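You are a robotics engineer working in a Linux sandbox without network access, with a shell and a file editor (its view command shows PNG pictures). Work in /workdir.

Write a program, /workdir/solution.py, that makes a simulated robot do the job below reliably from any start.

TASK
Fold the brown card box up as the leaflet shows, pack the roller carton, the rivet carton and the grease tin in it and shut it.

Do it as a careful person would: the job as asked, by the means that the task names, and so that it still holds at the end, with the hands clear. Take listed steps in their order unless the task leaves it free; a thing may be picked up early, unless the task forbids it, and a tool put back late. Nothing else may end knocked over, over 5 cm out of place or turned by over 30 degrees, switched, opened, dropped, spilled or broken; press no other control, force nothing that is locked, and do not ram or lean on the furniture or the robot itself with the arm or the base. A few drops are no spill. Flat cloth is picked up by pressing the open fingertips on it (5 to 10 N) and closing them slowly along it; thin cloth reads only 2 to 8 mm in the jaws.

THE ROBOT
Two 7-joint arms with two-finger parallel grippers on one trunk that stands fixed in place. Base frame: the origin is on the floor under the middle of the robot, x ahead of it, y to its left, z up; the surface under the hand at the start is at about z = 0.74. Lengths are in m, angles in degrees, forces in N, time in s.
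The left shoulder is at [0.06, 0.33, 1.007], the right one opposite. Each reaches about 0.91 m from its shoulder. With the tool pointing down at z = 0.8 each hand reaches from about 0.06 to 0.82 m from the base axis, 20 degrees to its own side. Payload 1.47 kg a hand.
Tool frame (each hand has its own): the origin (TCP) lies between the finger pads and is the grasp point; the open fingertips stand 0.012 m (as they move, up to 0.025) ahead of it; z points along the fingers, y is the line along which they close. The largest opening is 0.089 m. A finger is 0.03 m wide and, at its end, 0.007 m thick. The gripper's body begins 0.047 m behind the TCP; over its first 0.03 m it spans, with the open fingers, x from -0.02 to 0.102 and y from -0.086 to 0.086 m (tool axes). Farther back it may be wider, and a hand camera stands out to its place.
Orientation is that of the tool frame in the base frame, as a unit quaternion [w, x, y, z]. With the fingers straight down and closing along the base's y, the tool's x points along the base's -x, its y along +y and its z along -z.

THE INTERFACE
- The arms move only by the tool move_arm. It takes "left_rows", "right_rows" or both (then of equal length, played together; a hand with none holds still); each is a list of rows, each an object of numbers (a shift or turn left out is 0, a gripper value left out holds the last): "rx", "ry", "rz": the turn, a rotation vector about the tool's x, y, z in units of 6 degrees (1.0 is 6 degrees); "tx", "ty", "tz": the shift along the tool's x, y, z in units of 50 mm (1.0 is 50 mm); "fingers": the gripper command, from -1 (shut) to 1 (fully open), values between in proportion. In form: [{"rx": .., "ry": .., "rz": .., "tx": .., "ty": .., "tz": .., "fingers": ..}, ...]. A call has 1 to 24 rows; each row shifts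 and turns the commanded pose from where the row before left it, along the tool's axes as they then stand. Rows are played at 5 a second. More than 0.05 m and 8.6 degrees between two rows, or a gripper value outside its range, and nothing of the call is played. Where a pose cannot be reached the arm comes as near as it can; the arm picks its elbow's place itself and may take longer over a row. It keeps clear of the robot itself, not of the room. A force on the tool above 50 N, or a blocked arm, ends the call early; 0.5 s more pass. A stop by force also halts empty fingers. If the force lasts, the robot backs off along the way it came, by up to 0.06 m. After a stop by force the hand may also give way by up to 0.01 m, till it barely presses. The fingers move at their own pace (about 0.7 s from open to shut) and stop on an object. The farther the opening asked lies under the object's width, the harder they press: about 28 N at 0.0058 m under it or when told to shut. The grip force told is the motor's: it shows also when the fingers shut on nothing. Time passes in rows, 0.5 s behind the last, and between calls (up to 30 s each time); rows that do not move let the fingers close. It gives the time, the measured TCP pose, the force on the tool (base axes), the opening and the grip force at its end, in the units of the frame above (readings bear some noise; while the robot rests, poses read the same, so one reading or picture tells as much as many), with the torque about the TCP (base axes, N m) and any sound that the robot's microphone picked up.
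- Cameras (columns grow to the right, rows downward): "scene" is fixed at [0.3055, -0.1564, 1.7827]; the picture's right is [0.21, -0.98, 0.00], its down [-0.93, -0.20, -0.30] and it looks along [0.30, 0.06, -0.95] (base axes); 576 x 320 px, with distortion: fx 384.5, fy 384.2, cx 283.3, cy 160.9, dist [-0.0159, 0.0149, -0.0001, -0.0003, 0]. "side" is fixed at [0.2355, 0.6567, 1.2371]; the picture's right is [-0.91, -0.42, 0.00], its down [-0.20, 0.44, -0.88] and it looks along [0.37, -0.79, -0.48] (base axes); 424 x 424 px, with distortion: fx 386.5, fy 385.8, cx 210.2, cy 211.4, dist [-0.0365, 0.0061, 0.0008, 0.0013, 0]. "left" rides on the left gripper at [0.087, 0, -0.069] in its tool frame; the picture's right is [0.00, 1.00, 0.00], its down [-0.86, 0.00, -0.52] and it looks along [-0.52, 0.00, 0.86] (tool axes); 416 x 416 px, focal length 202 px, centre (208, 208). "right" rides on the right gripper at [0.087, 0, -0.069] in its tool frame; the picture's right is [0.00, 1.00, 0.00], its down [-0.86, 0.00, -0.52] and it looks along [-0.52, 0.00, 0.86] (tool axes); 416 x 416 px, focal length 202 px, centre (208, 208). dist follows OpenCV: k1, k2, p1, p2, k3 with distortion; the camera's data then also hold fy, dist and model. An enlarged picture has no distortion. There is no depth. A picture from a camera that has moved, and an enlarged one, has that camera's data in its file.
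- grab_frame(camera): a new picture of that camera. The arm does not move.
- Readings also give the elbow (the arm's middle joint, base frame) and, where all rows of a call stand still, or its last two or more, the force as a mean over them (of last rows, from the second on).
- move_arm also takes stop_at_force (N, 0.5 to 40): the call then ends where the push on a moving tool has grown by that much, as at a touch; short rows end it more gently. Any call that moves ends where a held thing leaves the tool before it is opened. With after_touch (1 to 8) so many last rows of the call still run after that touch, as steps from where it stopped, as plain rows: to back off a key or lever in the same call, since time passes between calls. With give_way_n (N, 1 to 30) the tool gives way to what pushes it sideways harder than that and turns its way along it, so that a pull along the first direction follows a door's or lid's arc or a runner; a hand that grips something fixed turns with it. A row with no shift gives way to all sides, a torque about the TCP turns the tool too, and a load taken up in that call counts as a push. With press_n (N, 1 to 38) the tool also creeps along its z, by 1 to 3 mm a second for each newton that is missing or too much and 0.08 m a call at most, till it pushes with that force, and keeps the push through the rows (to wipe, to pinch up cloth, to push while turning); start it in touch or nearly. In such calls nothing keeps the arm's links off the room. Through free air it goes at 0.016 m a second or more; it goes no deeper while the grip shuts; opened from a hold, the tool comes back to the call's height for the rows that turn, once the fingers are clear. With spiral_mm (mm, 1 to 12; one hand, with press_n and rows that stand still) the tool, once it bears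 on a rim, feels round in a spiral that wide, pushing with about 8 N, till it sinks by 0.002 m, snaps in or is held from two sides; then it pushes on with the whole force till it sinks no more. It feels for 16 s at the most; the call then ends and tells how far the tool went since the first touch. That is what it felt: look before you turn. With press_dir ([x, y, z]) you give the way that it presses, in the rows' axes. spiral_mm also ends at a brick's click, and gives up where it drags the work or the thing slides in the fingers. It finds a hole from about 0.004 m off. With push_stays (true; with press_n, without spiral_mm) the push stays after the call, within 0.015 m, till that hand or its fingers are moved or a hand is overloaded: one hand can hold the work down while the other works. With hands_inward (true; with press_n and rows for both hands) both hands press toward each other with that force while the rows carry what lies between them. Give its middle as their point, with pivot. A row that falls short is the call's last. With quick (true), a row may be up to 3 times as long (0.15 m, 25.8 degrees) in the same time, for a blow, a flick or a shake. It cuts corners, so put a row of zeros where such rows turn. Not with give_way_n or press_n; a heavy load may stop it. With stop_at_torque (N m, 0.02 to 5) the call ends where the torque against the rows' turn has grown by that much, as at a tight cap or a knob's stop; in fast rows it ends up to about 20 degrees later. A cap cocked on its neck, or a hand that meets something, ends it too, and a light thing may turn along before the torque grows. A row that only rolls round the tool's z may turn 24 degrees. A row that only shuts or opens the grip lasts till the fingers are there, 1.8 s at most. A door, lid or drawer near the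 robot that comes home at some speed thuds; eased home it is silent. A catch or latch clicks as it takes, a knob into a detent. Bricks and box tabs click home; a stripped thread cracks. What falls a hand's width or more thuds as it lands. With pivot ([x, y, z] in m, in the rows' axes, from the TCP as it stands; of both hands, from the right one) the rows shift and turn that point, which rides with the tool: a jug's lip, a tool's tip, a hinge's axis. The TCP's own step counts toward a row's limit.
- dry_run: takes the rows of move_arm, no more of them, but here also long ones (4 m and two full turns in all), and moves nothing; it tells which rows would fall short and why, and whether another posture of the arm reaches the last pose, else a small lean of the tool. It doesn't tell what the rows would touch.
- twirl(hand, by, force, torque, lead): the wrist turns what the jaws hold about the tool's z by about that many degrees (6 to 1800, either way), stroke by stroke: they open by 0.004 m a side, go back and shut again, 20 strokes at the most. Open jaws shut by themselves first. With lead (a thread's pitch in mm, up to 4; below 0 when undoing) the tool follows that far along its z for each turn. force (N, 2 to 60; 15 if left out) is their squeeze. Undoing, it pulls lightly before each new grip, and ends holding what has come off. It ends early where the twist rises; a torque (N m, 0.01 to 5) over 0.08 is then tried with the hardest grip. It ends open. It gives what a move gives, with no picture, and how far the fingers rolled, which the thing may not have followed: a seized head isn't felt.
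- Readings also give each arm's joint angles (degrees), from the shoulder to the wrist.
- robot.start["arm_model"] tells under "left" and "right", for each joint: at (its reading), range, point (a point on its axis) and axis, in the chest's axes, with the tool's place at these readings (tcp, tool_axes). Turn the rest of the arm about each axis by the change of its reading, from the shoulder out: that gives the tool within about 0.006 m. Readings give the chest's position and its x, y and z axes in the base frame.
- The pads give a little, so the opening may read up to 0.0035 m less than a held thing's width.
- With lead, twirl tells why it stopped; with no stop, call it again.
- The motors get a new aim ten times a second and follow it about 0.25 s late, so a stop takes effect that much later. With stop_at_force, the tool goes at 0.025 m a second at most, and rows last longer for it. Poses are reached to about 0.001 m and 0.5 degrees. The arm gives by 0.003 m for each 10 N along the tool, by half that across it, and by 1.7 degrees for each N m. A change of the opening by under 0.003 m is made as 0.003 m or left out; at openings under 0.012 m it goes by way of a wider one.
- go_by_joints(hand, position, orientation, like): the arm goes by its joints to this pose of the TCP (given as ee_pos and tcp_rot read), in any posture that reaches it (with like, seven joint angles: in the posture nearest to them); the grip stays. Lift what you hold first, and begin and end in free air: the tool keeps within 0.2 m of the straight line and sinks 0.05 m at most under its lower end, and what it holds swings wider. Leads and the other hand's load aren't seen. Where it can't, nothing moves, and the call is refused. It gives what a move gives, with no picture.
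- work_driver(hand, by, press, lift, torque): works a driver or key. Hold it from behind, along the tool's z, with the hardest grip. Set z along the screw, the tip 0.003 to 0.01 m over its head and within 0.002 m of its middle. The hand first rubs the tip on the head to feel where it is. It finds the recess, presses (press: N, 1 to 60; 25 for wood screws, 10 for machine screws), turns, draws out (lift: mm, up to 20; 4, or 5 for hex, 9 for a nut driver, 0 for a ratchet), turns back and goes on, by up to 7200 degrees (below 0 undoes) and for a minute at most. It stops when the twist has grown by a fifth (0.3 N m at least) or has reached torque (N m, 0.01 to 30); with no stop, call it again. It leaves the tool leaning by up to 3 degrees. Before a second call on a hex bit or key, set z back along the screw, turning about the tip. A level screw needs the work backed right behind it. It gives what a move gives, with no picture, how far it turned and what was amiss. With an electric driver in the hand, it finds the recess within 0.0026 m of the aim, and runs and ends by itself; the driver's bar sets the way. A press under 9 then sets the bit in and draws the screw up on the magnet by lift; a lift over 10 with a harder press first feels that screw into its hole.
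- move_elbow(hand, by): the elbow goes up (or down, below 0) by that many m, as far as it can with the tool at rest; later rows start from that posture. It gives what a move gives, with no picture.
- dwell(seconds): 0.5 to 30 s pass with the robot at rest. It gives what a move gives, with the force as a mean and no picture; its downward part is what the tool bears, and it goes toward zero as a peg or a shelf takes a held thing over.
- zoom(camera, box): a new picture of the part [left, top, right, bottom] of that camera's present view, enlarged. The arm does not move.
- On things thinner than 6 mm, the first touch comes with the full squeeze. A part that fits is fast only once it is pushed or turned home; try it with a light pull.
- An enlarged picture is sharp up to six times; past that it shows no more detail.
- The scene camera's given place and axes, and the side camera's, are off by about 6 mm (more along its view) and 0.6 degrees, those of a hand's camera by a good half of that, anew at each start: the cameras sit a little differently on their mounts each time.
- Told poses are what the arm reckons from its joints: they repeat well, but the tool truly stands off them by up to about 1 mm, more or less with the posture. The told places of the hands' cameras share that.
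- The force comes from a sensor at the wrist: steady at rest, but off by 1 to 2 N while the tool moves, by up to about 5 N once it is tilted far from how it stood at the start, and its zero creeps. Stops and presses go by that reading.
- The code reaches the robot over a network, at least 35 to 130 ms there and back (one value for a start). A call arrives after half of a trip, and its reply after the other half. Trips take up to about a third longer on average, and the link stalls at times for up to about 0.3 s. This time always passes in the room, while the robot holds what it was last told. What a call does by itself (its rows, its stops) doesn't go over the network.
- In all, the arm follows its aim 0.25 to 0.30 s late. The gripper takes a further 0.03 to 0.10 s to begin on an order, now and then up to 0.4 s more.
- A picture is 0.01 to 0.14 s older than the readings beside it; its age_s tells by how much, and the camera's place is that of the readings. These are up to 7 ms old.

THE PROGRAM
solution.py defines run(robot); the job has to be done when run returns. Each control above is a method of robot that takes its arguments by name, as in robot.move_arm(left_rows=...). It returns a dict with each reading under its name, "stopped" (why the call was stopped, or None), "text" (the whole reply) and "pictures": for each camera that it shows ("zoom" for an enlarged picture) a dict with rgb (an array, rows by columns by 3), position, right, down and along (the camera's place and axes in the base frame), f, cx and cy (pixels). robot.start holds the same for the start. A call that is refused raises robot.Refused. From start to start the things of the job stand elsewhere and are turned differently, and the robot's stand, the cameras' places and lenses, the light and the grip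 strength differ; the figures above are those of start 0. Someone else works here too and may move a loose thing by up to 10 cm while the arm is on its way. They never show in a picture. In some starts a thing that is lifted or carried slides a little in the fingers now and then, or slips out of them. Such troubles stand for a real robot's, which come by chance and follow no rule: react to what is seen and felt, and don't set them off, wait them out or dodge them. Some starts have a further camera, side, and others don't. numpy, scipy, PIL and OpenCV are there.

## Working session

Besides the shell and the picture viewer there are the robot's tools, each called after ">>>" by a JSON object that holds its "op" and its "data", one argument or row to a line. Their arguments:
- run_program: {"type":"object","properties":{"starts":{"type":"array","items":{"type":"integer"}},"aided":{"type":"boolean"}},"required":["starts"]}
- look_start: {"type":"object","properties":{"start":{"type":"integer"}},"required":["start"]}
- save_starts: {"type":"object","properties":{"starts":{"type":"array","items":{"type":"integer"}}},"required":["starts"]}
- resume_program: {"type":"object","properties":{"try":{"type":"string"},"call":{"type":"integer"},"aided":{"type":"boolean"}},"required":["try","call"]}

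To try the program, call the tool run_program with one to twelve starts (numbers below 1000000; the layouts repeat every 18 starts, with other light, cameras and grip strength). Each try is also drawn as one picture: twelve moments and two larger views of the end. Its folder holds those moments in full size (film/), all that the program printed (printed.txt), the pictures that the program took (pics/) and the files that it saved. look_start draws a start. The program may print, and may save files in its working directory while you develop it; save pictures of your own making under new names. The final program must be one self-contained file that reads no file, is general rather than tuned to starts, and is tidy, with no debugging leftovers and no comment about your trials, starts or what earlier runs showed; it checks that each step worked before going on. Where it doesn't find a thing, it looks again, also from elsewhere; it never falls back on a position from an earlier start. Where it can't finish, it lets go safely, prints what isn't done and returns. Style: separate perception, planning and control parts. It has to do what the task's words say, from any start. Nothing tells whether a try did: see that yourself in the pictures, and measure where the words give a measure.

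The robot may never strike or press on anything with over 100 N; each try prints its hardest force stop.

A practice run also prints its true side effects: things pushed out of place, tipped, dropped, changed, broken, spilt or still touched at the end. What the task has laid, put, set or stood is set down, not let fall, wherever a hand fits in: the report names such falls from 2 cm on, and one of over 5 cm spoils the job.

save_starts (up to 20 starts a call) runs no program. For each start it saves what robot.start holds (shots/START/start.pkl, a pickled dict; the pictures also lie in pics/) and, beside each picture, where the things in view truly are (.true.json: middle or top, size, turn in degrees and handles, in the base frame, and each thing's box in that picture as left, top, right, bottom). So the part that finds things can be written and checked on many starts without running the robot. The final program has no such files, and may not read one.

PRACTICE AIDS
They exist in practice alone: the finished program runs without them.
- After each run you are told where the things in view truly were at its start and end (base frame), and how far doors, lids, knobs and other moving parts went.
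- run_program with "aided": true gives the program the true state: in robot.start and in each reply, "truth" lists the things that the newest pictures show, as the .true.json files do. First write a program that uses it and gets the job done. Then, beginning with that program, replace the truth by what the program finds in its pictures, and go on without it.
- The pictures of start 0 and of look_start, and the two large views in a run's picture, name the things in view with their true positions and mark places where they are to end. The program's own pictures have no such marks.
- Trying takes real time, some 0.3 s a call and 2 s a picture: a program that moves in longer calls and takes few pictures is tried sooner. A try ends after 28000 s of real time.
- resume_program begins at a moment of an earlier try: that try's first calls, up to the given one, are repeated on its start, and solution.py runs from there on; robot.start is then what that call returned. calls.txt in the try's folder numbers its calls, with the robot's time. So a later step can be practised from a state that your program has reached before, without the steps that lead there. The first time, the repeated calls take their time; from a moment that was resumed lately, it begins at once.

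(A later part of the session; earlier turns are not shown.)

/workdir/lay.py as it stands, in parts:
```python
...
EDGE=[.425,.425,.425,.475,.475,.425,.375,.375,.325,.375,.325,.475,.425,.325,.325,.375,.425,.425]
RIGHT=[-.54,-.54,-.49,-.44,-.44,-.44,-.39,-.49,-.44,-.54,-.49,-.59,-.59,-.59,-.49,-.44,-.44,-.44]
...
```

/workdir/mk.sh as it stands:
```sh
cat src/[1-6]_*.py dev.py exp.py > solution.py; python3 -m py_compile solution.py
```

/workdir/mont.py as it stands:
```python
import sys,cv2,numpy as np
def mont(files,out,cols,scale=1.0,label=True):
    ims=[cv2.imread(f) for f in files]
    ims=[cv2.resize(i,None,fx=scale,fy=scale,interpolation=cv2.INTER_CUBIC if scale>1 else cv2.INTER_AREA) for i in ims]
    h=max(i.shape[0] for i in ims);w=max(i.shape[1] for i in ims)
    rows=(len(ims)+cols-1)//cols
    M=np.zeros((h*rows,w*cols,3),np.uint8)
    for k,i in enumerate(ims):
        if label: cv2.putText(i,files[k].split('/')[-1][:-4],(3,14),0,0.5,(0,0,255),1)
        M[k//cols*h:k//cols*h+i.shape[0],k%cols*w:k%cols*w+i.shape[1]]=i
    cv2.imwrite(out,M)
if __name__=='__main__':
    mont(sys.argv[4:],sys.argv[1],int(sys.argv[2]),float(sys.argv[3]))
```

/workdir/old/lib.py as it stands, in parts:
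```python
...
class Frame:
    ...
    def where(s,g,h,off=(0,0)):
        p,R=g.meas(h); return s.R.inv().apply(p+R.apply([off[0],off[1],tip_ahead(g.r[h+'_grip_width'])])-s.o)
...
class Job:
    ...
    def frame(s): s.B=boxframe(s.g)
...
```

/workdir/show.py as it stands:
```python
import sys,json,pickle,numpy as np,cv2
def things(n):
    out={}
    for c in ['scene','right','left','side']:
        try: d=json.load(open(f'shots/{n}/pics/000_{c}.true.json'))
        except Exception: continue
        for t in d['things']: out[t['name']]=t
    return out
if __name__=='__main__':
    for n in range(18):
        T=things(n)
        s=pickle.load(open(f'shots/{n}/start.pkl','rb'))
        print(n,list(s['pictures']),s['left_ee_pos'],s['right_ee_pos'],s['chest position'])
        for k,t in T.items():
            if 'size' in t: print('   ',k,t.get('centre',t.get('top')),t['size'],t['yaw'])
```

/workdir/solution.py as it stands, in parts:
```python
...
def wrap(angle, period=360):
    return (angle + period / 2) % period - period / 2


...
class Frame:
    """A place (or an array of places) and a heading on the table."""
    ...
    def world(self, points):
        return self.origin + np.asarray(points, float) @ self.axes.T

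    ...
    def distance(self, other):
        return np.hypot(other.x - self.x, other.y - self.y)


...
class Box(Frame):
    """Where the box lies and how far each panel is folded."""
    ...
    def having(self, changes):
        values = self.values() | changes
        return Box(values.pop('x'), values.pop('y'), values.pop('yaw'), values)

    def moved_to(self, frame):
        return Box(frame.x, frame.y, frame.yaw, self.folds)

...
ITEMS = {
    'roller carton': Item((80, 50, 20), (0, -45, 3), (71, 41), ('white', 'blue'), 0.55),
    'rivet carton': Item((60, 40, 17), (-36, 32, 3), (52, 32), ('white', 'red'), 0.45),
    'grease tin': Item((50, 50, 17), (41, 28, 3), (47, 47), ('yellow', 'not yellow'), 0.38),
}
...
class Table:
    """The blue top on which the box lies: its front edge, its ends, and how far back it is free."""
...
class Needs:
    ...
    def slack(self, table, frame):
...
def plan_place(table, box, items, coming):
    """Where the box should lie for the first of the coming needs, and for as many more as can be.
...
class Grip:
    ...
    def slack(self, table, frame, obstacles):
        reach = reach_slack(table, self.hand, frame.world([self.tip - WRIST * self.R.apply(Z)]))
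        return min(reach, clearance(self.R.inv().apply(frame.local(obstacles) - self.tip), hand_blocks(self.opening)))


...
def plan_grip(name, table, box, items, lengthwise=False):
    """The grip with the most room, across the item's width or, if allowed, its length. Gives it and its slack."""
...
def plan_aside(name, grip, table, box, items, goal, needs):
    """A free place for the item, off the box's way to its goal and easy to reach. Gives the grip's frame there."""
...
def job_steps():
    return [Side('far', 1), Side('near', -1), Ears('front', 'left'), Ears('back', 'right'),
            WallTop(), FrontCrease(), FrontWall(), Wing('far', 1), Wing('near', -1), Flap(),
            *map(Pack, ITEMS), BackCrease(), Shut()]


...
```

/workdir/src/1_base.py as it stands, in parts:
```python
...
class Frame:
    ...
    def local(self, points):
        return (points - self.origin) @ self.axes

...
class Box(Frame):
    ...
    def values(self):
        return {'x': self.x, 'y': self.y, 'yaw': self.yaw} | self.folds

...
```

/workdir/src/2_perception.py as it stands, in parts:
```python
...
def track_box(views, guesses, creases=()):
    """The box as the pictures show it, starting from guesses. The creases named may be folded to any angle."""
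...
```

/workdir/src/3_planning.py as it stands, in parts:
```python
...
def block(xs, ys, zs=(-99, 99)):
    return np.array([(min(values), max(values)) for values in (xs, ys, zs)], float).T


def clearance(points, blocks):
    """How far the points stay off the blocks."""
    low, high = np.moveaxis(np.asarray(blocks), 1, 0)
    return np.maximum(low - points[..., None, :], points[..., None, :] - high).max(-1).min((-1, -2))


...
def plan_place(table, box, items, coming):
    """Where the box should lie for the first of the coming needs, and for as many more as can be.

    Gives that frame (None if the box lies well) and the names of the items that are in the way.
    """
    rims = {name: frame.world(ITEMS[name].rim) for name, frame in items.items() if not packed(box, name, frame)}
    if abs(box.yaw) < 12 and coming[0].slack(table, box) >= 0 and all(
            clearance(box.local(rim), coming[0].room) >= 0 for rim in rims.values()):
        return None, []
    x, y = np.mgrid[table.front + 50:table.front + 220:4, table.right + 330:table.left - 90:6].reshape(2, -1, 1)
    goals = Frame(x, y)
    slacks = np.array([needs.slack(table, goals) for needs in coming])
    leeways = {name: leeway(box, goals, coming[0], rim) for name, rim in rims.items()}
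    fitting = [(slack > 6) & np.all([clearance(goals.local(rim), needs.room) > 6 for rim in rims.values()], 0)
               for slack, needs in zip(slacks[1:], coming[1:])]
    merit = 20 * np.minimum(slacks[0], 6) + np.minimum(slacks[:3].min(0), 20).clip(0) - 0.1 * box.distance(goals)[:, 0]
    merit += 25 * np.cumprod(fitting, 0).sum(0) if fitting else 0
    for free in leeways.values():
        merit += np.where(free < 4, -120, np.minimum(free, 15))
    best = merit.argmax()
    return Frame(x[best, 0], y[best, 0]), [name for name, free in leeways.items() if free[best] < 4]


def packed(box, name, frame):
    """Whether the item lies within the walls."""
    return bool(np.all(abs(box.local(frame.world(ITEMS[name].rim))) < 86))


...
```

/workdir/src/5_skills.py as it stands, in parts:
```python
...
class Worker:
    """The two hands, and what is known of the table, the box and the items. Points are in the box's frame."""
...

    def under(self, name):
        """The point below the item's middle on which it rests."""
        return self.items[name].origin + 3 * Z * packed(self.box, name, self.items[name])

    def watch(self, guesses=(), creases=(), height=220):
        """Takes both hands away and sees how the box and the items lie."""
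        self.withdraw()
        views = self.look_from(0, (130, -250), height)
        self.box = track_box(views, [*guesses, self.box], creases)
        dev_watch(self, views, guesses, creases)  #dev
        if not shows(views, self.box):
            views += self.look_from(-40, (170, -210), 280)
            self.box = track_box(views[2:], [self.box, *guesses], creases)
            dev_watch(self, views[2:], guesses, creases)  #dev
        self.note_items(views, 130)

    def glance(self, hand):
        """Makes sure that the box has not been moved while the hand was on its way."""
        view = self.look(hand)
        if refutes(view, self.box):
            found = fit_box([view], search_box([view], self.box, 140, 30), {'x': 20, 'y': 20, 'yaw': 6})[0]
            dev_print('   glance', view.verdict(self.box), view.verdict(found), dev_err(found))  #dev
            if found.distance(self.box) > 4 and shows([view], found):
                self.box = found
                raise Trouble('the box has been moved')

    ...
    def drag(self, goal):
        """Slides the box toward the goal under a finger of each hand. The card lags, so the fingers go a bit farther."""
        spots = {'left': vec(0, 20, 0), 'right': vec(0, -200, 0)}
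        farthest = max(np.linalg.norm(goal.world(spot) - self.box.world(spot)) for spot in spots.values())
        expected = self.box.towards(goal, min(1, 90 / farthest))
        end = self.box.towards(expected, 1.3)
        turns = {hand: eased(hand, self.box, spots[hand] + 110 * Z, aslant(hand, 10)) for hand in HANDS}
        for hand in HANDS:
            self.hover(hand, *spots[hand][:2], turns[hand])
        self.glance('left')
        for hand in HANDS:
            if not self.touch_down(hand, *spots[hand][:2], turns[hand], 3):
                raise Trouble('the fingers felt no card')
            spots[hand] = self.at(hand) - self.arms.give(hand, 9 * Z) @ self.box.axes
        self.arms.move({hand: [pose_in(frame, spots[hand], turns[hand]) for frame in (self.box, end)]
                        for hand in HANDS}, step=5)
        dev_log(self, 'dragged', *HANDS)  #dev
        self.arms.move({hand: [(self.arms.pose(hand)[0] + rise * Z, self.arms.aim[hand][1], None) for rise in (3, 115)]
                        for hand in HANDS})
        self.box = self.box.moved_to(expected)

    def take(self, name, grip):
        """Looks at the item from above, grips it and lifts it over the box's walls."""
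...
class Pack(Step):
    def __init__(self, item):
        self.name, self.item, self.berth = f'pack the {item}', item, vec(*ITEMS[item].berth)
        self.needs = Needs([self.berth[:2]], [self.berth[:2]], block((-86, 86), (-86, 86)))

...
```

```bash
cd /workdir; cat > v/plan.py <<'EOF'
import sys,time; sys.path.insert(0,'.')
from lay import things,EDGE,RIGHT
exec(open('solution.py').read())
def sim(n,verbose=True,rng=None):
    T=things(n); b=T['brown card box']
    box=Box(b['centre'][0]*1000,b['centre'][1]*1000,wrap(b['yaw']+180))
    items={k:Frame(T[k]['centre'][0]*1000,T[k]['centre'][1]*1000,T[k]['yaw']) for k in ITEMS if k in T}
    t=Table.__new__(Table); t.front=EDGE[n]*1000-3; t.right=RIGHT[n]*1000; t.left=t.right+840; t.ys=np.arange(t.right,t.left,4.)
    t.depths=np.where(abs(t.ys-t.right-430)<235,t.front+348,t.front+480)
    steps=job_steps(); out='%2d f%d box %d %d %d:'%(n,t.front,box.x,box.y,box.yaw)
    for i,s in enumerate(steps):
        coming=[q.needs for q in steps[i:]]
        for _ in range(6):
            goal,way=plan_place(t,box,items,coming)
            if way:
                g,sl=plan_grip(way[0],t,box,items,True); 
                try: f=plan_aside(way[0],g,t,box,items,goal,coming[0])
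                except Trouble as e: out+=' !!'+str(e); break
                out+=' [%d aside %s %s sl%d -> %d,%d]'%(i,way[0][:3],g.hand[0],sl,f.x-items[way[0]].x,f.y-items[way[0]].y); items[way[0]]=Frame(f.x,f.y,0)
            elif goal and (goal.distance(box)>4 or abs(box.yaw)>2):
                box=box.moved_to(goal); out+=' [%d drag %d %d sl%d]'%(i,goal.x,goal.y,coming[0].slack(t,goal))
            else:
                if goal: out+=' [%d STUCK %d]'%(i,coming[0].slack(t,box))
                break
        if isinstance(s,Pack):
            g,sl=plan_grip(s.item,t,box,items)
            out+=' (%s %s y%d l%d sl%d)'%(s.item[:3],g.hand[0],g.frame.yaw,np.degrees(np.arccos(-g.R.apply(Z)[2]))+.1,sl)
            x,y,_=box.world(s.berth); items[s.item]=Frame(x,y,box.yaw)
        box=box.having(s.result)
    print(out)
if __name__=='__main__':
  for n in range(18): t0=time.time(); sim(n)
  print(time.time()-t0)
EOF
python3 v/plan.py
```

```text
 0 f422 box 591 -59 4: [0 drag 492 -96 sl20] [7 drag 524 -6 sl37] (rol l y-51 l0 sl33) (riv l y-9 l24 sl2) (gre r y7 l0 sl38)
 1 f422 box 563 -26 -10: [1 drag 508 -36 sl36] (rol l y12 l0 sl43) (riv l y-22 l0 sl90) (gre r y4 l8 sl19) [13 drag 540 -36 sl23] [14 drag 580 -36 sl63] [14 drag 620 -36 sl74]
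 2 f422 box 586 -12 -18: [0 drag 524 8 sl25] (rol l y86 l0 sl52) (riv l y49 l0 sl29) (gre r y4 l0 sl23)
 3 f472 box 653 30 -16: [0 drag 534 22 sl11] (rol l y72 l0 sl87) (riv l y-9 l24 sl22) (gre r y-25 l0 sl15) [13 drag 590 22 sl23] [14 drag 634 22 sl33]
 4 f472 box 616 7 -13: [0 drag 530 4 sl8] (rol l y22 l0 sl33) (riv l y-26 l0 sl86) (gre r y-13 l0 sl20) [13 drag 590 10 sl23] [14 drag 634 10 sl21] [14 drag 658 10 sl20]
 5 f422 box 597 117 6: [0 drag 524 22 sl20] (rol l y-77 l24 sl8) (riv l y-15 l0 sl72) (gre r y-3 l8 sl42)
 6 f372 box 522 143 -20: [0 drag 474 108 sl21] (rol l y69 l0 sl28) (riv l y2 l0 sl113) (gre r y-11 l0 sl16)
 7 f372 box 548 -13 -11: [0 drag 474 -10 sl36] (rol l y78 l0 sl42) (riv l y53 l0 sl27) (gre r y1 l0 sl24)
 8 f322 box 499 29 -16: [0 drag 432 -2 sl28] [8 drag 492 76 sl23] (rol l y41 l0 sl63) (riv l y41 l0 sl48) (gre r y1 l0 sl38)
 9 f372 box 555 -36 7: [0 drag 466 -72 sl44] (rol l y-15 l0 sl73) (riv l y-81 l0 sl23) (gre r y-7 l0 sl17) [13 drag 490 -72 sl23] [14 drag 530 -72 sl39] [14 drag 570 -72 sl39] [14 drag 590 -72 sl39]
10 f322 box 452 -34 -16: [0 aside rol l sl20 -> -2,47] [0 drag 432 -10 sl28] [8 drag 492 -4 sl23] (rol l y0 l0 sl59) (riv l y-74 l0 sl33) (gre r y4 l0 sl19)
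11 f472 box 639 -128 3: [0 drag 590 -146 sl6] [2 aside riv l sl38 -> 109,73] [2 drag 534 -8 sl12] (rol l y41 l16 sl7) (riv l y0 l0 sl63) (gre r y0 l0 sl61) [13 drag 590 -8 sl23] [14 drag 634 -8 sl49]
12 f422 box 614 -85 -1: [0 drag 488 -104 sl16] [7 drag 524 -8 sl36] (rol l y61 l0 sl27) (riv l y-41 l24 sl8) (gre r y2 l0 sl96)
13 f322 box 482 -109 -5: [0 drag 452 -152 sl8] [1 drag 488 -152 sl6] [2 drag 440 -152 sl6] [3 aside rol l sl45 -> 211,91] [3 drag 432 4 sl14] [8 drag 492 4 sl23] (rol l y0 l0 sl13) (riv l y-40 l16 sl-1) (gre r y3 l0 sl58)
14 f322 box 466 -20 -1: [0 drag 436 -22 sl24] [4 drag 476 -52 sl104] (rol l y-51 l0 sl42) (riv l y4 l0 sl16) (gre r y5 l0 sl17)
15 f372 box 542 94 -9: [0 drag 474 70 sl36] [9 drag 474 106 sl52] (rol l y66 l0 sl-13) (riv l y-51 l0 sl34) (gre r y1 l0 sl32)
16 f422 box 544 86 2: [0 drag 524 58 sl4] (rol l y78 l0 sl164) (riv l y52 l8 sl9) (gre r y0 l0 sl25)
17 f422 box 564 74 -7: [0 drag 500 64 sl22] (rol l y32 l0 sl73) (riv l y-24 l0 sl65) (gre r y-1 l0 sl19) [13 drag 540 64 sl23]
1.4674084186553955
```

```bash
cd /workdir; python3 - <<'EOF'
s=open('src/3_planning.py').read()
s=s.replace('''    fitting = [(slack > 6) & np.all([clearance(goals.local(rim), needs.room) > 6 for rim in rims.values()], 0)
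               for slack, needs in zip(slacks[1:], coming[1:])]
    merit = 20 * np.minimum(slacks[0], 6) + np.minimum(slacks[:3].min(0), 20).clip(0) - 0.1 * box.distance(goals)[:, 0]
    merit += 25 * np.cumprod(fitting, 0).sum(0) if fitting else 0
    for free in leeways.values():
        merit += np.where(free < 4, -120, np.minimum(free, 15))
''','''    merit = 40 * np.minimum(slacks[0], 6) + slacks[:3].min(0).clip(0, 20) - 0.1 * box.distance(goals)[:, 0]
    fitting = slacks > 6
    for name, free in leeways.items():
        merit += np.where(free < 4, -120, np.minimum(free, 15))
        fitting &= (free < 4) | np.array([clearance(goals.local(rims[name]), needs.room) > 4 for needs in coming])
    merit += 25 * np.cumprod(fitting, 0).sum(0)
''')
open('src/3_planning.py','w').write(s)
s=open('src/5_skills.py').read()
s=s.replace('''        self.box = self.box.moved_to(expected)

''','''        self.update(self.box.moved_to(expected))

''')
s=s.replace('''    def under(self, name):''','''    def update(self, box):
        """Notes the box's new state; what is packed goes with it."""
        for name, frame in self.items.items():
            if packed(self.box, name, frame):
                x, y, _ = box.world(self.box.local(frame.origin))
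                self.items[name] = Frame(x, y, frame.yaw + box.yaw - self.box.yaw)
        self.box = box

    def under(self, name):''')
s=s.replace("self.box = track_box(views, [*guesses, self.box], creases)","self.update(track_box(views, [*guesses, self.box], creases))")
s=s.replace("self.box = track_box(views[2:], [self.box, *guesses], creases)","self.update(track_box(views[2:], [self.box, *guesses], creases))")
s=s.replace("                self.box = found\n","                self.update(found)\n")
s=s.replace("block((-86, 86), (-86, 86)))","block((-120, 120), (-120, 120)))")
open('src/5_skills.py','w').write(s)
s=open('v/plan.py').read()
s=s.replace("box=box.moved_to(goal);","W=Worker.__new__(Worker); W.box=box; W.items=items; W.update(box.moved_to(goal)); box=W.box;")
open('v/plan.py','w').write(s)
EOF
sh mk.sh; python3 v/plan.py
```

```text
 0 f422 box 591 -59 4: [0 aside rol l sl39 -> 2,57] [0 drag 524 -18 sl35] (rol l y0 l0 sl99) (riv l y-9 l24 sl2) (gre r y7 l0 sl38)
 1 f422 box 563 -26 -10: [1 drag 508 -36 sl36] (rol l y12 l0 sl43) (riv l y-22 l0 sl90) (gre r y4 l8 sl19) [13 drag 540 -36 sl23]
 2 f422 box 586 -12 -18: [0 drag 524 2 sl28] (rol l y86 l0 sl52) (riv l y49 l0 sl29) (gre r y4 l0 sl18)
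 3 f472 box 653 30 -16: [0 drag 534 22 sl11] (rol l y72 l0 sl87) (riv l y-9 l24 sl22) (gre r y-25 l0 sl15) [13 drag 590 22 sl23]
 4 f472 box 616 7 -13: [0 drag 534 10 sl12] (rol l y22 l0 sl33) (riv l y-26 l0 sl82) (gre r y-13 l0 sl18) [13 drag 590 10 sl23]
 5 f422 box 597 117 6: [0 drag 524 22 sl20] (rol l y-77 l24 sl8) (riv l y-15 l0 sl72) (gre r y-3 l8 sl42)
 6 f372 box 522 143 -20: [0 drag 474 108 sl21] (rol l y69 l0 sl28) (riv l y2 l0 sl113) (gre r y-11 l0 sl16)
 7 f372 box 548 -13 -11: [0 drag 474 -16 sl36] (rol l y78 l0 sl42) (riv l y53 l0 sl27) (gre r y1 l0 sl18)
 8 f322 box 499 29 -16: [0 drag 432 -2 sl28] [8 drag 492 76 sl23] (rol l y41 l0 sl63) (riv l y41 l0 sl48) (gre r y1 l0 sl38)
 9 f372 box 555 -36 7: [0 drag 466 -72 sl44] (rol l y-15 l0 sl73) (riv l y-81 l0 sl23) (gre r y-7 l0 sl17) [13 drag 490 -72 sl23]
10 f322 box 452 -34 -16: [0 aside rol l sl20 -> -2,47] [0 drag 432 -10 sl28] [8 drag 492 -4 sl23] (rol l y0 l0 sl59) (riv l y-74 l0 sl33) (gre r y4 l0 sl19)
11 f472 box 639 -128 3: [0 aside riv l sl26 -> 109,73] [0 drag 538 -2 sl16] (rol l y41 l16 sl7) (riv l y0 l0 sl58) (gre r y0 l0 sl61) [13 drag 590 -2 sl23]
12 f422 box 614 -85 -1: [0 aside rol l sl15 -> 102,45] [0 drag 524 -20 sl36] (rol l y0 l0 sl20) (riv l y-41 l24 sl8) (gre r y2 l0 sl96)
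13 f322 box 482 -109 -5: [0 aside rol l sl14 -> 271,91] [0 drag 432 -14 sl28] [8 drag 492 -14 sl23] (rol l y0 l0 sl11) (riv l y-40 l24 sl4) (gre r y3 l0 sl58)
14 f322 box 466 -20 -1: [0 drag 436 -22 sl24] [4 drag 476 -52 sl104] (rol l y-51 l0 sl42) (riv l y4 l0 sl16) (gre r y5 l0 sl17)
15 f372 box 542 94 -9: [0 aside riv l sl35 -> 55,12] [0 drag 474 94 sl29] (rol l y66 l0 sl-13) (riv l y0 l0 sl102) (gre r y1 l0 sl20)
16 f422 box 544 86 2: [0 drag 504 58 sl21] (rol l y78 l0 sl166) (riv l y52 l8 sl9) (gre r y0 l0 sl25) [13 drag 540 58 sl23]
17 f422 box 564 74 -7: [0 drag 500 64 sl22] (rol l y32 l0 sl73) (riv l y-24 l0 sl65) (gre r y-1 l0 sl19) [13 drag 540 64 sl23]
1.3025758266448975
```

>>> {"op": "run_program", "data": {
  "starts": [0],
  "aided": true
}}

```text
start 0: the program ran to its end; ended at 1062 s after 554 calls; force stops 0; side effects: none; picture: runs/044_start0/film.png
truly, at the start (base frame, m): brown card box middle [0.591, -0.059, 0.741], turned -176.0 degrees; roller carton middle [0.48, 0.193, 0.75], turned 129.0 degrees; brown card box inside top [0.591, -0.061, 0.743], turned -176.0 degrees; rivet carton middle [0.772, 0.164, 0.748], turned 171.0 degrees; grease tin middle [0.692, -0.465, 0.748], turned -8.0 degrees; brown card box right back ear middle [0.487, -0.185, 0.741], turned to 0.0 degrees (shut 90.0, open 0.0); brown card box right front ear middle [0.469, 0.05, 0.741], turned to -0.0 degrees (shut 90.0, open 0.0); brown card box inner wall middle [0.577, 0.118, 0.741], turned to -0.0 degrees (shut 90.0, open 0.0); brown card box right side middle [0.478, -0.068, 0.741], turned to 0.0 degrees (shut 90.0, open 0.0); brown card box wall top middle [0.58, 0.089, 0.741], turned to -0.0 degrees (shut 90.0, open 0.0);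 brown card box front wall middle [0.582, 0.059, 0.741], turned to -0.0 degrees (shut 90.0, open 0.0); brown card box right lid wing middle [0.506, -0.301, 0.741], turned to 0.0 degrees (shut 90.0, open 0.0); brown card box back wall middle [0.599, -0.177, 0.741], turned to -0.0 degrees (shut 90.0, open 0.0); brown card box lid middle [0.608, -0.29, 0.741], turned to 0.0 degrees (shut 90.0, open 0.0); brown card box left front ear middle [0.695, 0.066, 0.741], turned to -0.0 degrees (shut 90.0, open 0.0); brown card box left back ear middle [0.712, -0.168, 0.741], turned to 0.0 degrees (shut 90.0, open 0.0)
truly, at the end (base frame, m): brown card box middle [0.52, -0.014, 0.741], turned -179.0 degrees; roller carton middle [0.519, -0.059, 0.753], turned -180.0 degrees; brown card box inside top [0.52, -0.015, 0.743], turned -179.0 degrees; rivet carton middle [0.483, 0.019, 0.751], turned 180.0 degrees; grease tin middle [0.692, -0.465, 0.748], turned -8.0 degrees; brown card box wall top middle [0.519, 0.075, 0.795], turned to 84.6 degrees (shut 90.0, open 0.0); brown card box front wall middle [0.519, 0.078, 0.768], turned to 89.5 degrees (shut 90.0, open 0.0); brown card box inner wall middle [0.519, 0.071, 0.769], turned to 94.5 degrees (shut 90.0, open 0.0); brown card box left front ear middle [0.576, 0.075, 0.768], turned to 89.6 degrees (shut 90.0, open 0.0); brown card box right front ear middle [0.462, 0.074, 0.768], turned to 89.6 degrees (shut 90.0, open 0.0); brown card box lid flap middle [0.524, -0.336, 0.763], turned to 78.3 degrees (shut 90.0, open 0.0); brown card box right lid wing middle [0.443, -0.249, 0.762], turned to 97.1 degrees (shut 90.0, open 0.0); brown card box left lid wing middle [0.6, -0.247, 0.762], turned to 101.7 degrees (shut 90.0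, open 0.0); brown card box lid middle [0.523, -0.245, 0.742], turned to -0.0 degrees (shut 90.0, open 0.0); brown card box left side middle [0.606, -0.013, 0.768], turned to 90.8 degrees (shut 90.0, open 0.0); brown card box right side middle [0.433, -0.015, 0.768], turned to 90.1 degrees (shut 90.0, open 0.0)
truly, parts that move: brown card box right back ear turns from 90 (shut) to 0 (open) degrees: 0 at the start, -46.6 to 152.5 on the way, 89.2 at the end; brown card box right front ear turns from 90 (shut) to 0 (open) degrees: -0 at the start, -46.7 to 153.2 on the way, 89.6 at the end; brown card box inner wall turns from 90 (shut) to 0 (open) degrees: -0 at the start, -1.1 to 108.4 on the way, 94.5 at the end; brown card box right side turns from 90 (shut) to 0 (open) degrees: 0 at the start, -0.2 to 151.3 on the way, 90.1 at the end; brown card box wall top turns from 90 (shut) to 0 (open) degrees: -0 at the start, -0 to 156.3 on the way, 84.6 at the end; brown card box front wall turns from 90 (shut) to 0 (open) degrees: -0 at the start, -0.1 to 90 on the way, 89.5 at the end; brown card box right lid wing turns from 90 (shut) to 0 (open) degrees: 0 at the start, -0.1 to 166.8 on the way, 97.1 at the end; brown card box back wall turns from 90 (shut) to 0 (open) degrees: -0 at the start, -0.2 to 0.6 on the way, 0 at the end
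fold the flap: the finger slipped off the edge
pack the roller carton: it slipped out of the fingers
pack the grease tin: the grease tin is gone
pack the grease tin: the grease tin had to be looked for
pack the grease tin: the grease tin had to be looked for
pack the grease tin: the grease tin had to be looked for
pack the grease tin: the grease tin had to be looked for
Stopped: 5 attempts failed. Not done: pack the grease tin, crease the back wall, shut the lid.
```

```bash
cd /workdir; grep -v "item 0" runs/044_start0/log.txt | sed -E 's/ (ns9[01]|fs9[01]|nfe(89|90)|ffe(89|90)|nbe(88|89|90)|fbe(88|89|90))//g' | cut -c1-190
```

```text
survey E -0.5 1.0 y0.2  [array([178.,   0.]), array([218.,   0.]), array([240.,   0.]), array([227.,   0.]), array([173.,   0.]), array([170.,   0.]), array([196.,   0.]), array([221.,   0.]
table 420.53202898891914 -546.032212301197 297.967787698803 770.5320289889191
 26.8 ==== fold the far side
place -31.0 [526.5 -18. ] [34, 24, 27, 20, 56, 56, 56, 27, 6, 27, 56, 56, 56, 11, 11] ['roller carton']
aside roller carton left [-52.   50.   39.9]
 47.6 grip l [-91.5 258.2   4. ] F[-0.3  0.   0.2] w50.0 T 591.0 -59.0 y4.0 
 57.3 down l [-86.7 319.1   4. ] F[-0.3 -0.2 -0.3] w50.0 T 591.0 -59.0 y4.0 
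 65.7 WATCH 1 590.6 -58.2 y4.2  [417.   0.] E -0.4 0.8 y0.2 
place -31.0 [526.5 -18. ] [34, 24, 27, 20, 56, 56, 56, 27, 6, 27, 56, 56, 56, 11, 11] []
   touch left True z 3.4 want 3
   touch right True z 3.0 want 3
 89.2 dragged l [-74.7  76.8   5.3] F[ 3.  -1.8  8. ] w0.0 r [ -95.2 -143.8    5. ] F[ 2.9 -2.4 10.1] w0.0 T 538.0 -25.0 y2.0 
 95.0 WATCH 2 536.4 -23.1 y1.5  [409.   4.] E -0.6 0.9 y-0.5 
place 23.0 None None []
   touch right True z -0.0 want 0
   touch left True z 4.0 want 3
115.5 hold l [-12.3 -18.8   9. ] F[-5.8 -3.1 26.5] w0.0 T 537.0 -24.0 y2.0 
119.2  pre r [143.7 -24.1   2.6] F[13.   2.3  0.3] w0.0 l [-12.5 -18.8   9. ] F[-6.3 -2.9 26.9] w0.0 T 537.0 -24.0 y1.0 
123.1  lift20 r [139.6 -24.9  19.6] F[12.8  1.5 -0.7] w0.0 l [-13.1 -18.9   8.7] F[-7.1 -2.7 27.3] w0.0 T 536.0 -24.0 y1.0 fs19
126.9  lift40 r [127.6 -25.2  37.3] F[12.   1.1  4.7] w0.0 l [-13.2 -18.9   8.7] F[-7.2 -2.4 27.4] w0.0 T 536.0 -24.0 y1.0 fs43
130.0  lift55 r [114.5 -25.   47.9] F[ 9.8 -0.6  9.1] w0.0 l [-13.2 -18.9   8.7] F[-6.9 -2.6 27. ] w0.0 T 536.0 -24.0 y1.0 fs61
138.3 swept r [ 61.9 -25.2  27.2] F[13.4 -0.1  8.7] w0.0 T 536.0 -24.0 y1.0 fs142 ffe-14 fbe-14
155.3  held r [ 54.6 -24.9  21. ] F[ 7.3 -1.4  6.3] w0.0 T 536.0 -24.0 y1.0 fs158 ffe-67 fbe-67
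165.4 WATCH 3 535.7 -20.9 y1.0 fs93 ffe-35 fbe-34 [412.   1.] E -0.3 1.1 y0.0 
165.4 ==== fold the near side
place 14.0 None None []
   travel right [ 37.  -3.  -0. 138.  15.  42. 115.] got [ 22.  -2.  14. 137.  16.  43. 114.]
   touch right False z -3.7 want 0
   touch left True z 3.8 want 3
184.9 hold l [ 11.5 -19.2   8.9] F[ 1.7  3.4 29.7] w0.0 T 536.0 -22.0 y1.0 fs93 ffe-34 fbe-34
188.5  pre r [-146.   -25.2    0.8] F[-14.7  -2.    7.1] w0.0 l [ 11.6 -19.2   8.9] F[ 2.3  3.  28.9] w0.0 T 536.0 -23.0 y1.0 fs93 ffe-34 fbe-34
192.3  lift20 r [-142.4  -26.    14.5] F[-12.7  -0.7  -1.5] w0.0 l [ 12.8 -19.6   9.1] F[ 4.1  1.8 27.9] w0.0 T 537.0 -23.0 y1.0 ns15 fs93 ffe-34 fbe-34
196.2  lift40 r [-131.5  -26.4   34. ] F[-12.6  -3.5   4.1] w0.0 l [ 13.3 -19.6   9.1] F[ 6.4  0.8 26.6] w0.0 T 538.0 -23.0 y1.0 ns39 fs93 ffe-34 fbe-34
199.2  lift55 r [-117.5  -25.9   45.8] F[-9.4 -3.5  7.9] w0.0 l [ 13.4 -19.4   9. ] F[ 6.6  0.7 26.5] w0.0 T 538.0 -23.0 y1.0 ns59 fs93 ffe-34 fbe-34
207.4 swept r [-60.7 -24.   26.9] F[-15.3  -3.7  13.7] w0.0 T 538.0 -23.0 y1.0 ns144 fs93 nfe-18 ffe-34 nbe-18 fbe-34
224.3  held r [-57.5 -24.4  24.2] F[-9.7  1.4  6. ] w0.0 T 538.0 -23.0 y2.0 ns151 fs93 nfe-47 ffe-34 nbe-47 fbe-34
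234.1 WATCH 4 531.8 -20.0 y1.7 fs94 nfe-24 ffe-35 nbe-24 fbe-34 [417.   1.] E -0.2 1.0 y-0.3 
234.1 ==== fold the front ears
place 25.0 None None []
   touch right True z 3.6 want 3
244.4 hold r [  0.7 -44.2   7.9] F[-0.9  0.6 13.3] w0.0 T 532.0 -21.0 y2.0 fs93 nfe-24 ffe-34 nbe-24 fbe-34
257.1 ear l [49.6 53.8  8.4] F[-1.  -0.1 -0.2] w0.0 T 532.0 -21.0 y2.0 fs89 nfe-24 ffe151 nbe-24 fbe-34
266.5 rest T 532.0 -21.0 y2.0 fs88 nfe-24 ffe88 nbe-24 fbe-34
279.9 ear l [-49.5  54.2   8.7] F[ 0.3 -0.2  0.1] w0.0 T 532.0 -21.0 y2.0 ns86 fs88 nfe153 ffe88 nbe-24 fbe-34
289.3 rest T 532.0 -21.0 y2.0 ns86 fs88 ffe88 nbe-24 fbe-34
297.7 WATCH 5 531.1 -20.8 y1.7 ns87 fs89 nfe91 ffe88 nbe-25 fbe-34 [426.   4.] E 0.1 1.2 y-0.3 
297.7 ==== fold the back ears
place 12.0 None None []
   touch left True z 3.9 want 3
307.9 hold l [ 0.7 44.9  8.2] F[-1.  -0.4 13.9] w0.0 T 531.0 -22.0 y2.0 ns86 fs88 ffe88 nbe-24 fbe-34
320.4 ear r [ 50.  -54.2   7.4] F[-0.5 -0.7 -0.2] w0.0 T 531.0 -22.0 y2.0 ns86 fs89 ffe88 nbe-24 fbe154
329.8 rest T 531.0 -22.0 y2.0 ns86 fs89 ffe88 fbe91
342.3 ear r [-49.5 -53.7   8.5] F[0.8 0.1 0.4] w0.0 T 531.0 -22.0 y2.0 ns87 fs89 ffe88 nbe152 fbe91
351.8 rest T 531.0 -22.0 y2.0 ns86 fs89 ffe88 fbe91
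360.1 squared T 531.0 -22.0 y2.0 fs89 ffe88 fbe91
367.4 squared T 531.0 -22.0 y2.0 ffe88 fbe91
376.4 WATCH 6 530.3 -19.7 y1.9 ns92 fs92 nfe91 ffe88 [364.   4.] E 0.3 1.3 y-0.1 
376.4 ==== fold the wall top
place 57.0 None None []
   touch left True z -0.0 want 0
   touch right True z 3.6 want 3
396.0 hold r [ 14.2 -39.9   8. ] F[-2.  -6.8 28.2] w0.0 T 531.0 -21.0 y2.0 ffe88 fbe91
399.6  pre l [ 45.3 210.7   0.2] F[-1.3  8.7  6.8] w0.0 r [ 14.4 -39.7   8.1] F[-1.5 -6.5 27.7] w0.0 T 531.0 -21.0 y2.0 ffe88 fbe91
403.1  lift15 l [ 45.2 209.   13.3] F[1.4 9.  0.8] w0.0 r [ 14.4 -39.7   8.1] F[-1.6 -6.7 27.8] w0.0 T 531.0 -21.0 y2.0 ffe88 fbe91 fw2 wt4 iw4
406.5  lift30 l [ 45.  204.4  28.8] F[0.7 9.5 1.8] w0.0 r [ 14.4 -39.8   8. ] F[-1.7 -6.5 28. ] w0.0 T 531.0 -21.0 y2.0 ffe88 fbe91 fw4 wt11 iw10
409.3  lift42 l [ 44.8 197.5  40.3] F[-0.   8.7  3. ] w0.0 r [ 14.4 -39.8   8. ] F[-1.6 -6.6 27.6] w0.0 T 531.0 -21.0 y2.0 ffe88 fbe91 fw4 wt20 iw15
413.0  lift58 l [ 45.1 180.3  52.4] F[-1.   6.5  6.1] w0.0 r [ 14.4 -39.8   8. ] F[-1.4 -6.6 27.5] w0.0 T 531.0 -21.0 y2.0 ffe88 wt47 iw15
422.0 swept l [ -2.1 107.4  15.4] F[0.1 1.9 2. ] w0.0 T 531.0 -21.0 y2.0 nfe99 ffe99 wt156 iw8
438.9  held l [  0.3 111.7  17.3] F[0.6 1.4 1.6] w0.0 T 531.0 -20.0 y2.0 nfe96 ffe96 wt153 iw6
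449.4 WATCH 7 525.6 -18.7 y2.1 nfe91 ffe88 wt92 [345.   1.] E -0.4 1.3 y0.1 
449.4 ==== crease the front wall
place 52.0 None None []
   touch right True z 3.7 want 3
464.7 hold r [ 14.7 -40.    8.5] F[-2.9  0.1 21.1] w0.0 T 526.0 -20.0 y2.0 ffe88 wt91
471.0 grip l [ -0.2 142.5  29.7] F[-0.1 -3.   2.7] w3.2 T 526.0 -20.0 y2.0 ffe88 wt91 iw2
476.5 swung l [ -0.2 113.8  64.4] F[ 1.9 -0.5 -4.5] w2.7 T 526.0 -19.0 y2.0 ffe88 fw46 wt74
497.7 WATCH 8 524.4 -19.2 y2.1 nfe91 ffe88 fw23 wt81 [365.   1.] E -0.6 0.8 y0.1 
497.7 ==== roll the front wall
place 51.0 None None []
   touch right True z 3.6 want 3
515.4 hold r [ 14.8 -39.3   8.3] F[-2.7  0.3 24.7] w0.0 T 525.0 -20.0 y2.0 ffe88 fw23 wt80
523.1 wall l [-0.1 55.5 64.7] F[-0.6  2.6 -0.4] w88.7 T 525.0 -20.0 y2.0 fw85 wt80
528.0 upright l [ 1.  73.7 26.8] F[0.7 0.8 5. ] w38.8 T 525.0 -20.0 y2.0 fw88 wt98 iw36
   >> 529.7 stopped in row 5 (left hand): the held thing left the tool; the commanded pose is now the measured one stopped in row 5 (left hand): the held thing left the tool; the commanded p
529.7 low l [ 0.4 77.4 14.6] F[-0.  -0.7 -0.9] w29.9 T 525.0 -20.0 y2.0 fw89 wt98 iw55
533.0 pinch l [ 1.7 83.8 12.7] F[ 0.7 -5.1  6.3] w23.6 T 526.0 -17.0 y2.0 fw89 wt95 iw66
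548.8 pinch l [ 0.6 88.7  8.7] F[-0.6 -2.1  0.9] w19.6 T 526.0 -14.0 y2.0 fw89 wt80 iw88
   >> 560.5 None heard: click, click
563.8 pinch l [ 0.6 89.3  8.3] F[ 0.2 -0.3  0.1] w9.2 T 527.0 -18.0 y2.0 fw90 wt84 iw96
574.6 WATCH 9 526.6 -17.3 y1.9 nfe91 ffe88 fw89 wt84 iw96 [318.   4.] E -0.4 0.7 y-0.1 
574.6 ==== fold the far wing
place 25.0 None None []
   glance [121.  27.] [92. 32.] E -1.7 1.5 y0.7 
   touch right True z -0.2 want 0
   touch left True z 4.1 want 3
594.1 hold l [ -14.5 -243.8    8.9] F[-9.6  1.4 27.1] w0.0 T 527.0 -19.0 y2.0 iw95
597.9  pre r [ 132.1 -251.9    3.1] F[14.2  0.7  0.2] w0.0 l [ -14.4 -243.8    8.9] F[-9.7  1.5 27.3] w0.0 T 528.0 -19.0 y2.0 iw95
601.1  lift20 r [ 129.3 -252.    18.2] F[13.   0.5 -0.6] w0.0 l [ -14.4 -243.8    8.9] F[-9.3  1.1 26.9] w0.0 T 528.0 -19.0 y2.0 iw95 fwg21
604.4  lift40 r [ 118.  -252.1   33.4] F[11.9  0.2  4.9] w0.0 l [ -14.4 -243.8    8.9] F[-9.4  1.4 27.1] w0.0 T 528.0 -19.0 y2.0 iw95 fwg46
607.0  lift55 r [ 106.8 -252.2   41.4] F[10.3  0.2 10.1] w0.0 l [ -14.4 -243.8    8.9] F[-9.4  1.2 26.9] w0.0 T 528.0 -19.0 y2.0 iw95 fwg64
615.2 swept r [  53.9 -249.7   11.7] F[3.1 0.2 8.9] w0.0 T 528.0 -19.0 y2.0 iw95 fwg172
632.1  held r [  57.9 -249.3   14.5] F[0.1 0.7 3.1] w0.0 T 528.0 -19.0 y2.0 iw95 fwg166
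642.4 WATCH 10 528.0 -14.4 y1.8 nfe91 ffe88 fw90 wt84 iw96 fwg102 [298.   1.] E 0.0 0.6 y-0.2 
642.4 ==== fold the near wing
place 1.0 None None []
   touch right False z -3.5 want 0
   touch left True z 3.8 want 3
662.2 hold l [  16. -243.    9.] F[ 2.7  3.8 26.5] w0.0 T 528.0 -16.0 y2.0 iw95 fwg102
665.8  pre r [-132.7 -249.8    0.4] F[-14.2   0.7   6.6] w0.0 l [  16.  -243.1    9.1] F[ 3.2  3.3 26. ] w0.0 T 528.0 -16.0 y2.0 iw95 fwg102
669.0  lift20 r [-130.8 -250.1   11.1] F[-14.3  -1.2  -1.5] w0.0 l [  16.6 -243.2    9. ] F[ 4.9  2.6 25.5] w0.0 T 529.0 -16.0 y2.0 iw95 nw14 fwg102
672.3  lift40 r [-120.5 -250.6   28.4] F[-13.5  -2.    4. ] w0.0 l [  17.9 -243.1    9. ] F[ 6.7  1.4 24.6] w0.0 T 529.0 -16.0 y2.0 iw95 nw39 fwg102
674.9  lift55 r [-106.3 -250.3   39.7] F[-9.5 -1.1  8.8] w0.0 l [  17.9 -243.1    8.9] F[ 6.7  1.3 24.8] w0.0 T 529.0 -16.0 y2.0 iw95 nw63 fwg102
683.1 swept r [ -55.5 -249.4   14.4] F[-3.3  1.   2.9] w0.0 T 529.0 -16.0 y2.0 iw95 nw167 fwg102
700.0  held r [ -57.8 -250.4   15.1] F[-0.1  1.   4. ] w0.0 T 529.0 -16.0 y2.0 iw95 nw164 fwg102
709.6 WATCH 11 523.5 -12.9 y1.3 nfe91 ffe88 fw89 wt84 iw96 nw98 fwg102 [286.   1.] E -0.5 1.1 y0.3 
709.6 ==== fold the flap
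place 31.0 None None []
   touch right True z -0.4 want 0
   touch left True z 4.1 want 3
730.9 hold l [   0.6 -200.3    7. ] F[-1.5  8.3 27. ] w0.0 T 524.0 -14.0 y1.0 wt84 iw95 nw97 fwg102
734.5  pre r [  -0.8 -368.3   -0.2] F[  1.1 -14.    3.5] w0.0 l [   0.6 -200.4    7. ] F[-1.5  8.3 26.9] w0.0 T 524.0 -14.0 y1.0 wt84 iw95 nw97 fwg102
737.9  lift20 r [  -0.5 -365.6   13.2] F[  0.9 -15.1   1. ] w0.0 l [   0.6 -200.4    7. ] F[-1.5  8.5 27. ] w0.0 T 524.0 -14.0 y1.0 wt84 iw95 flap17 nw97 fwg102
741.4  lift40 r [  -0.5 -356.3   29. ] F[ -1.8 -12.7   7. ] w0.0 l [   0.6 -200.3    7. ] F[-1.2  8.2 26.7] w0.0 T 524.0 -14.0 y1.0 wt84 iw95 flap41 nw97 fwg102
744.1  lift55 r [  -1.3 -314.2   11.1] F[0.3 0.2 0.2] w0.0 l [   0.6 -200.4    7. ] F[-1.2  8.2 26.7] w0.0 T 524.0 -14.0 y1.0 wt84 iw95 flap17 nw97 fwg102
TROUBLE the finger slipped off the edge
752.5 WATCH 12 521.7 -13.0 y1.1 nfe91 ffe88 fw89 wt84 iw96 flap21 nw98 fwg102 [276.   0.] E -0.3 1.0 y0.1 flap+4
752.5 ==== fold the flap
place 32.0 None None []
   touch left True z 3.8 want 3
767.2 hold l [   0.8 -199.5    7.1] F[-2.3  9.2 26.1] w0.0 T 522.0 -14.0 y1.0 wt84 iw95 flap17 nw97 fwg102
773.7 swept r [  -0.9 -306.1   25.4] F[-0.1 -2.5  0.2] w0.0 T 522.0 -14.0 y1.0 wt85 iw95 flap130 nw97 fwg102
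790.7  held r [   0.5 -305.4   25. ] F[ 0.4 -1.2  1.6] w0.0 T 522.0 -14.0 y1.0 wt85 iw95 flap132 nw97 fwg102
804.0 WATCH 13 519.8 -13.3 y0.6 fs92 nfe91 ffe88 fw88 wt84 iw96 flap79 nw98 fwg102 [278.   1.] E -0.2 0.7 y-0.4 
804.0 ==== pack the roller carton
place 48.0 None None []
grip roller carton left [ 0.  50.  96.5]
817.1 grip l [-36.2 268.2   3.6] F[-0.  -0.3  0. ] w50.0 T 520.0 -14.0 y1.0 fw90 wt85 iw95 flap78 nw97 fwg102
   >> 818.7 stopped in row 5 (left hand): the held thing left the tool; the commanded pose is now the measured one stopped in row 5 (left hand): the held thing left the tool; the commanded p
TROUBLE it slipped out of the fingers
824.8 WATCH 14 519.8 -13.4 y0.6 nfe91 ffe88 fw88 wt84 iw96 flap79 nw98 fwg102 [272.   1.] E -0.2 0.6 y-0.4 
824.8 ==== pack the roller carton
place 48.0 None None []
grip roller carton left [-2.  50.  93.9]
837.0 grip l [-37.2 268.2   4.2] F[0.4 0.1 0. ] w50.0 T 520.0 -14.0 y1.0 fw90 wt85 iw95 flap78 nw97 fwg102
849.2 down l [ -0.3 -45.1  10.2] F[-0.2 -0.2  0.4] w50.0 T 520.0 -14.0 y1.0 fw90 wt85 iw94
857.4 WATCH 15 520.0 -13.6 y0.6 nfe91 ffe88 fw88 wt84 iw96 flap79 nw98 fwg102 [270.   1.] E 0.0 0.4 y-0.4 
857.4 ==== pack the rivet carton
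place 49.0 None None []
grip rivet carton left [-8.  40.  26.5]
869.2 grip l [253.5 175.7   7.6] F[ 0.3 -0.5 -0.3] w39.9 T 520.0 -14.0 y1.0 fw90 wt85 iw94 flap78 nw97 fwg102
881.7 down l [-37.4  32.8  10.7] F[ 0.3 -0.4 -0.1] w39.9 T 520.0 -14.0 y1.0 fw90 wt85 iw94 flap78
889.3 WATCH 16 520.0 -13.2 y0.6 fs92 nfe91 ffe88 fbe91 fw88 wt84 iw96 flap79 nw98 fwg102 [272.   1.] E 0.0 0.8 y-0.4 
889.3 ==== pack the grease tin
place 49.0 None None []
grip grease tin right [ 0. 50. 29.]
TROUBLE the grease tin is gone
905.5 WATCH 17 519.6 -13.5 y0.7 nfe91 ffe88 fbe91 fw88 wt84 iw96 flap79 nw98 fwg102 [269.   1.] E -0.4 0.5 y-0.3 
905.5 ==== pack the grease tin
place 48.0 None None []
TROUBLE the grease tin had to be looked for
945.4 WATCH 18 519.7 -13.4 y0.6 nfe91 ffe88 fbe91 fw88 wt84 iw96 flap79 nw98 fwg102 [269.   1.] E -0.3 0.6 y-0.4 
945.4 ==== pack the grease tin
place 48.0 None None []
TROUBLE the grease tin had to be looked for
984.2 WATCH 19 519.8 -13.3 y0.6 nfe91 ffe88 fbe91 fw88 wt84 iw96 flap79 nw98 fwg102 [270.   1.] E -0.2 0.7 y-0.4 
984.2 ==== pack the grease tin
place 48.0 None None []
TROUBLE the grease tin had to be looked for
1023.0 WATCH 20 520.1 -13.1 y0.6 fs92 nfe91 ffe88 fbe92 fw88 wt84 iw96 flap79 nw98 fwg102 [272.   1.] E 0.1 0.9 y-0.4 
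1023.0 ==== pack the grease tin
place 49.0 None None []
TROUBLE the grease tin had to be looked for
1061.7 WATCH 21 519.8 -13.2 y0.6 nfe91 ffe88 fbe92 fw88 wt84 iw96 flap79 nw98 fwg102 [273.   1.] E -0.2 0.8 y-0.4 
```

```bash
cd /workdir; grep "item 0" runs/044_start0/log.txt | awk '{printf "%s/%s ", $3,$2}' | fold -w 200 | head -20; grep -B1 -A1 "tin is gone" runs/044_start0/log.txt; ls runs/044_start0/pics | tail -75 | head -20; ls runs/044_start0/pics/*.png | wc -l
```

```text
80/0.88 60/0.89 50/0.58 80/0.89 80/0.00 80/0.00 60/0.89 50/0.30 50/0.30 80/0.74 60/0.78 50/0.00 50/0.00 80/0.58 60/0.89 50/0.00 50/0.00 80/0.61 60/0.89 50/0.00 50/0.00 80/0.71 60/0.87 50/0.00 50/0.00 
80/0.68 60/0.86 50/0.00 50/0.00 80/0.64 60/0.83 50/0.00 50/0.00 80/0.80 60/0.80 50/0.00 50/0.00 80/0.88 60/0.80 50/0.00 50/0.00 80/0.92 60/0.80 50/0.00 50/0.00 80/0.91 60/0.87 50/0.00 50/0.00 80/0.91 
60/0.83 50/0.00 50/0.00 80/0.92 60/0.75 50/0.00 50/0.00 80/0.90 80/0.92 60/0.75 50/0.00 50/0.00 80/0.89 80/0.00 80/0.00 60/0.73 50/0.00 50/0.00 60/0.87 80/0.00 80/0.00 60/0.81 50/0.00 50/0.00 50/0.00 
80/0.00 80/0.00 60/0.81 50/0.00 80/0.88 60/0.83 50/0.00 80/0.00 80/0.00 60/0.86 50/0.00 80/0.88 60/0.83 50/0.00 80/0.00 80/0.00 60/0.81 50/0.00 80/0.89 60/0.84 50/0.00 80/0.00 80/0.00 60/0.81 50/0.00 
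80/0.89 60/0.81 50/0.00 80/0.00 80/0.00 60/0.79 50/0.00       item 0.00 50 None
TROUBLE the grease tin is gone
905.5 WATCH 17 519.6 -13.5 y0.7 ns90 fs91 nfe91 ffe88 nbe89 fbe91 fw88 wt84 iw96 flap79 nw98 fwg102 [269.   1.] E -0.4 0.5 y-0.3 
462_left.png
463_right.json
463_right.png
468_left.json
468_left.png
477_left.json
477_left.png
478_right.json
478_right.png
482_left.json
482_left.png
497_left.json
497_left.png
498_right.json
498_right.png
502_left.json
502_left.png
516_left.json
516_left.png
517_right.json
82
```

```bash
cd /workdir/runs/044_start0/pics; python3 ../../../mont.py /workdir/v/a.png 3 1.2 497_left.png 498_right.png 502_left.png $(ls *.png | grep -A4 502_left | tail -3); ls *.png | sed -n 60,82p | tr '\n' ' '; ls | grep -E "^4[89]|^50"
```

```text
537_right.png 541_left.png 542_right.png 549_left.png 550_right.png 556_left.png 557_right.png 561_left.png 562_right.png 568_left.png 569_right.png 576_left.png 577_right.png 581_left.png 582_right.png 588_left.png 589_right.png 595_left.png 596_right.png 601_left.png 602_right.png 608_left.png 609_right.png 482_left.json
482_left.png
497_left.json
497_left.png
498_right.json
498_right.png
502_left.json
502_left.png
```

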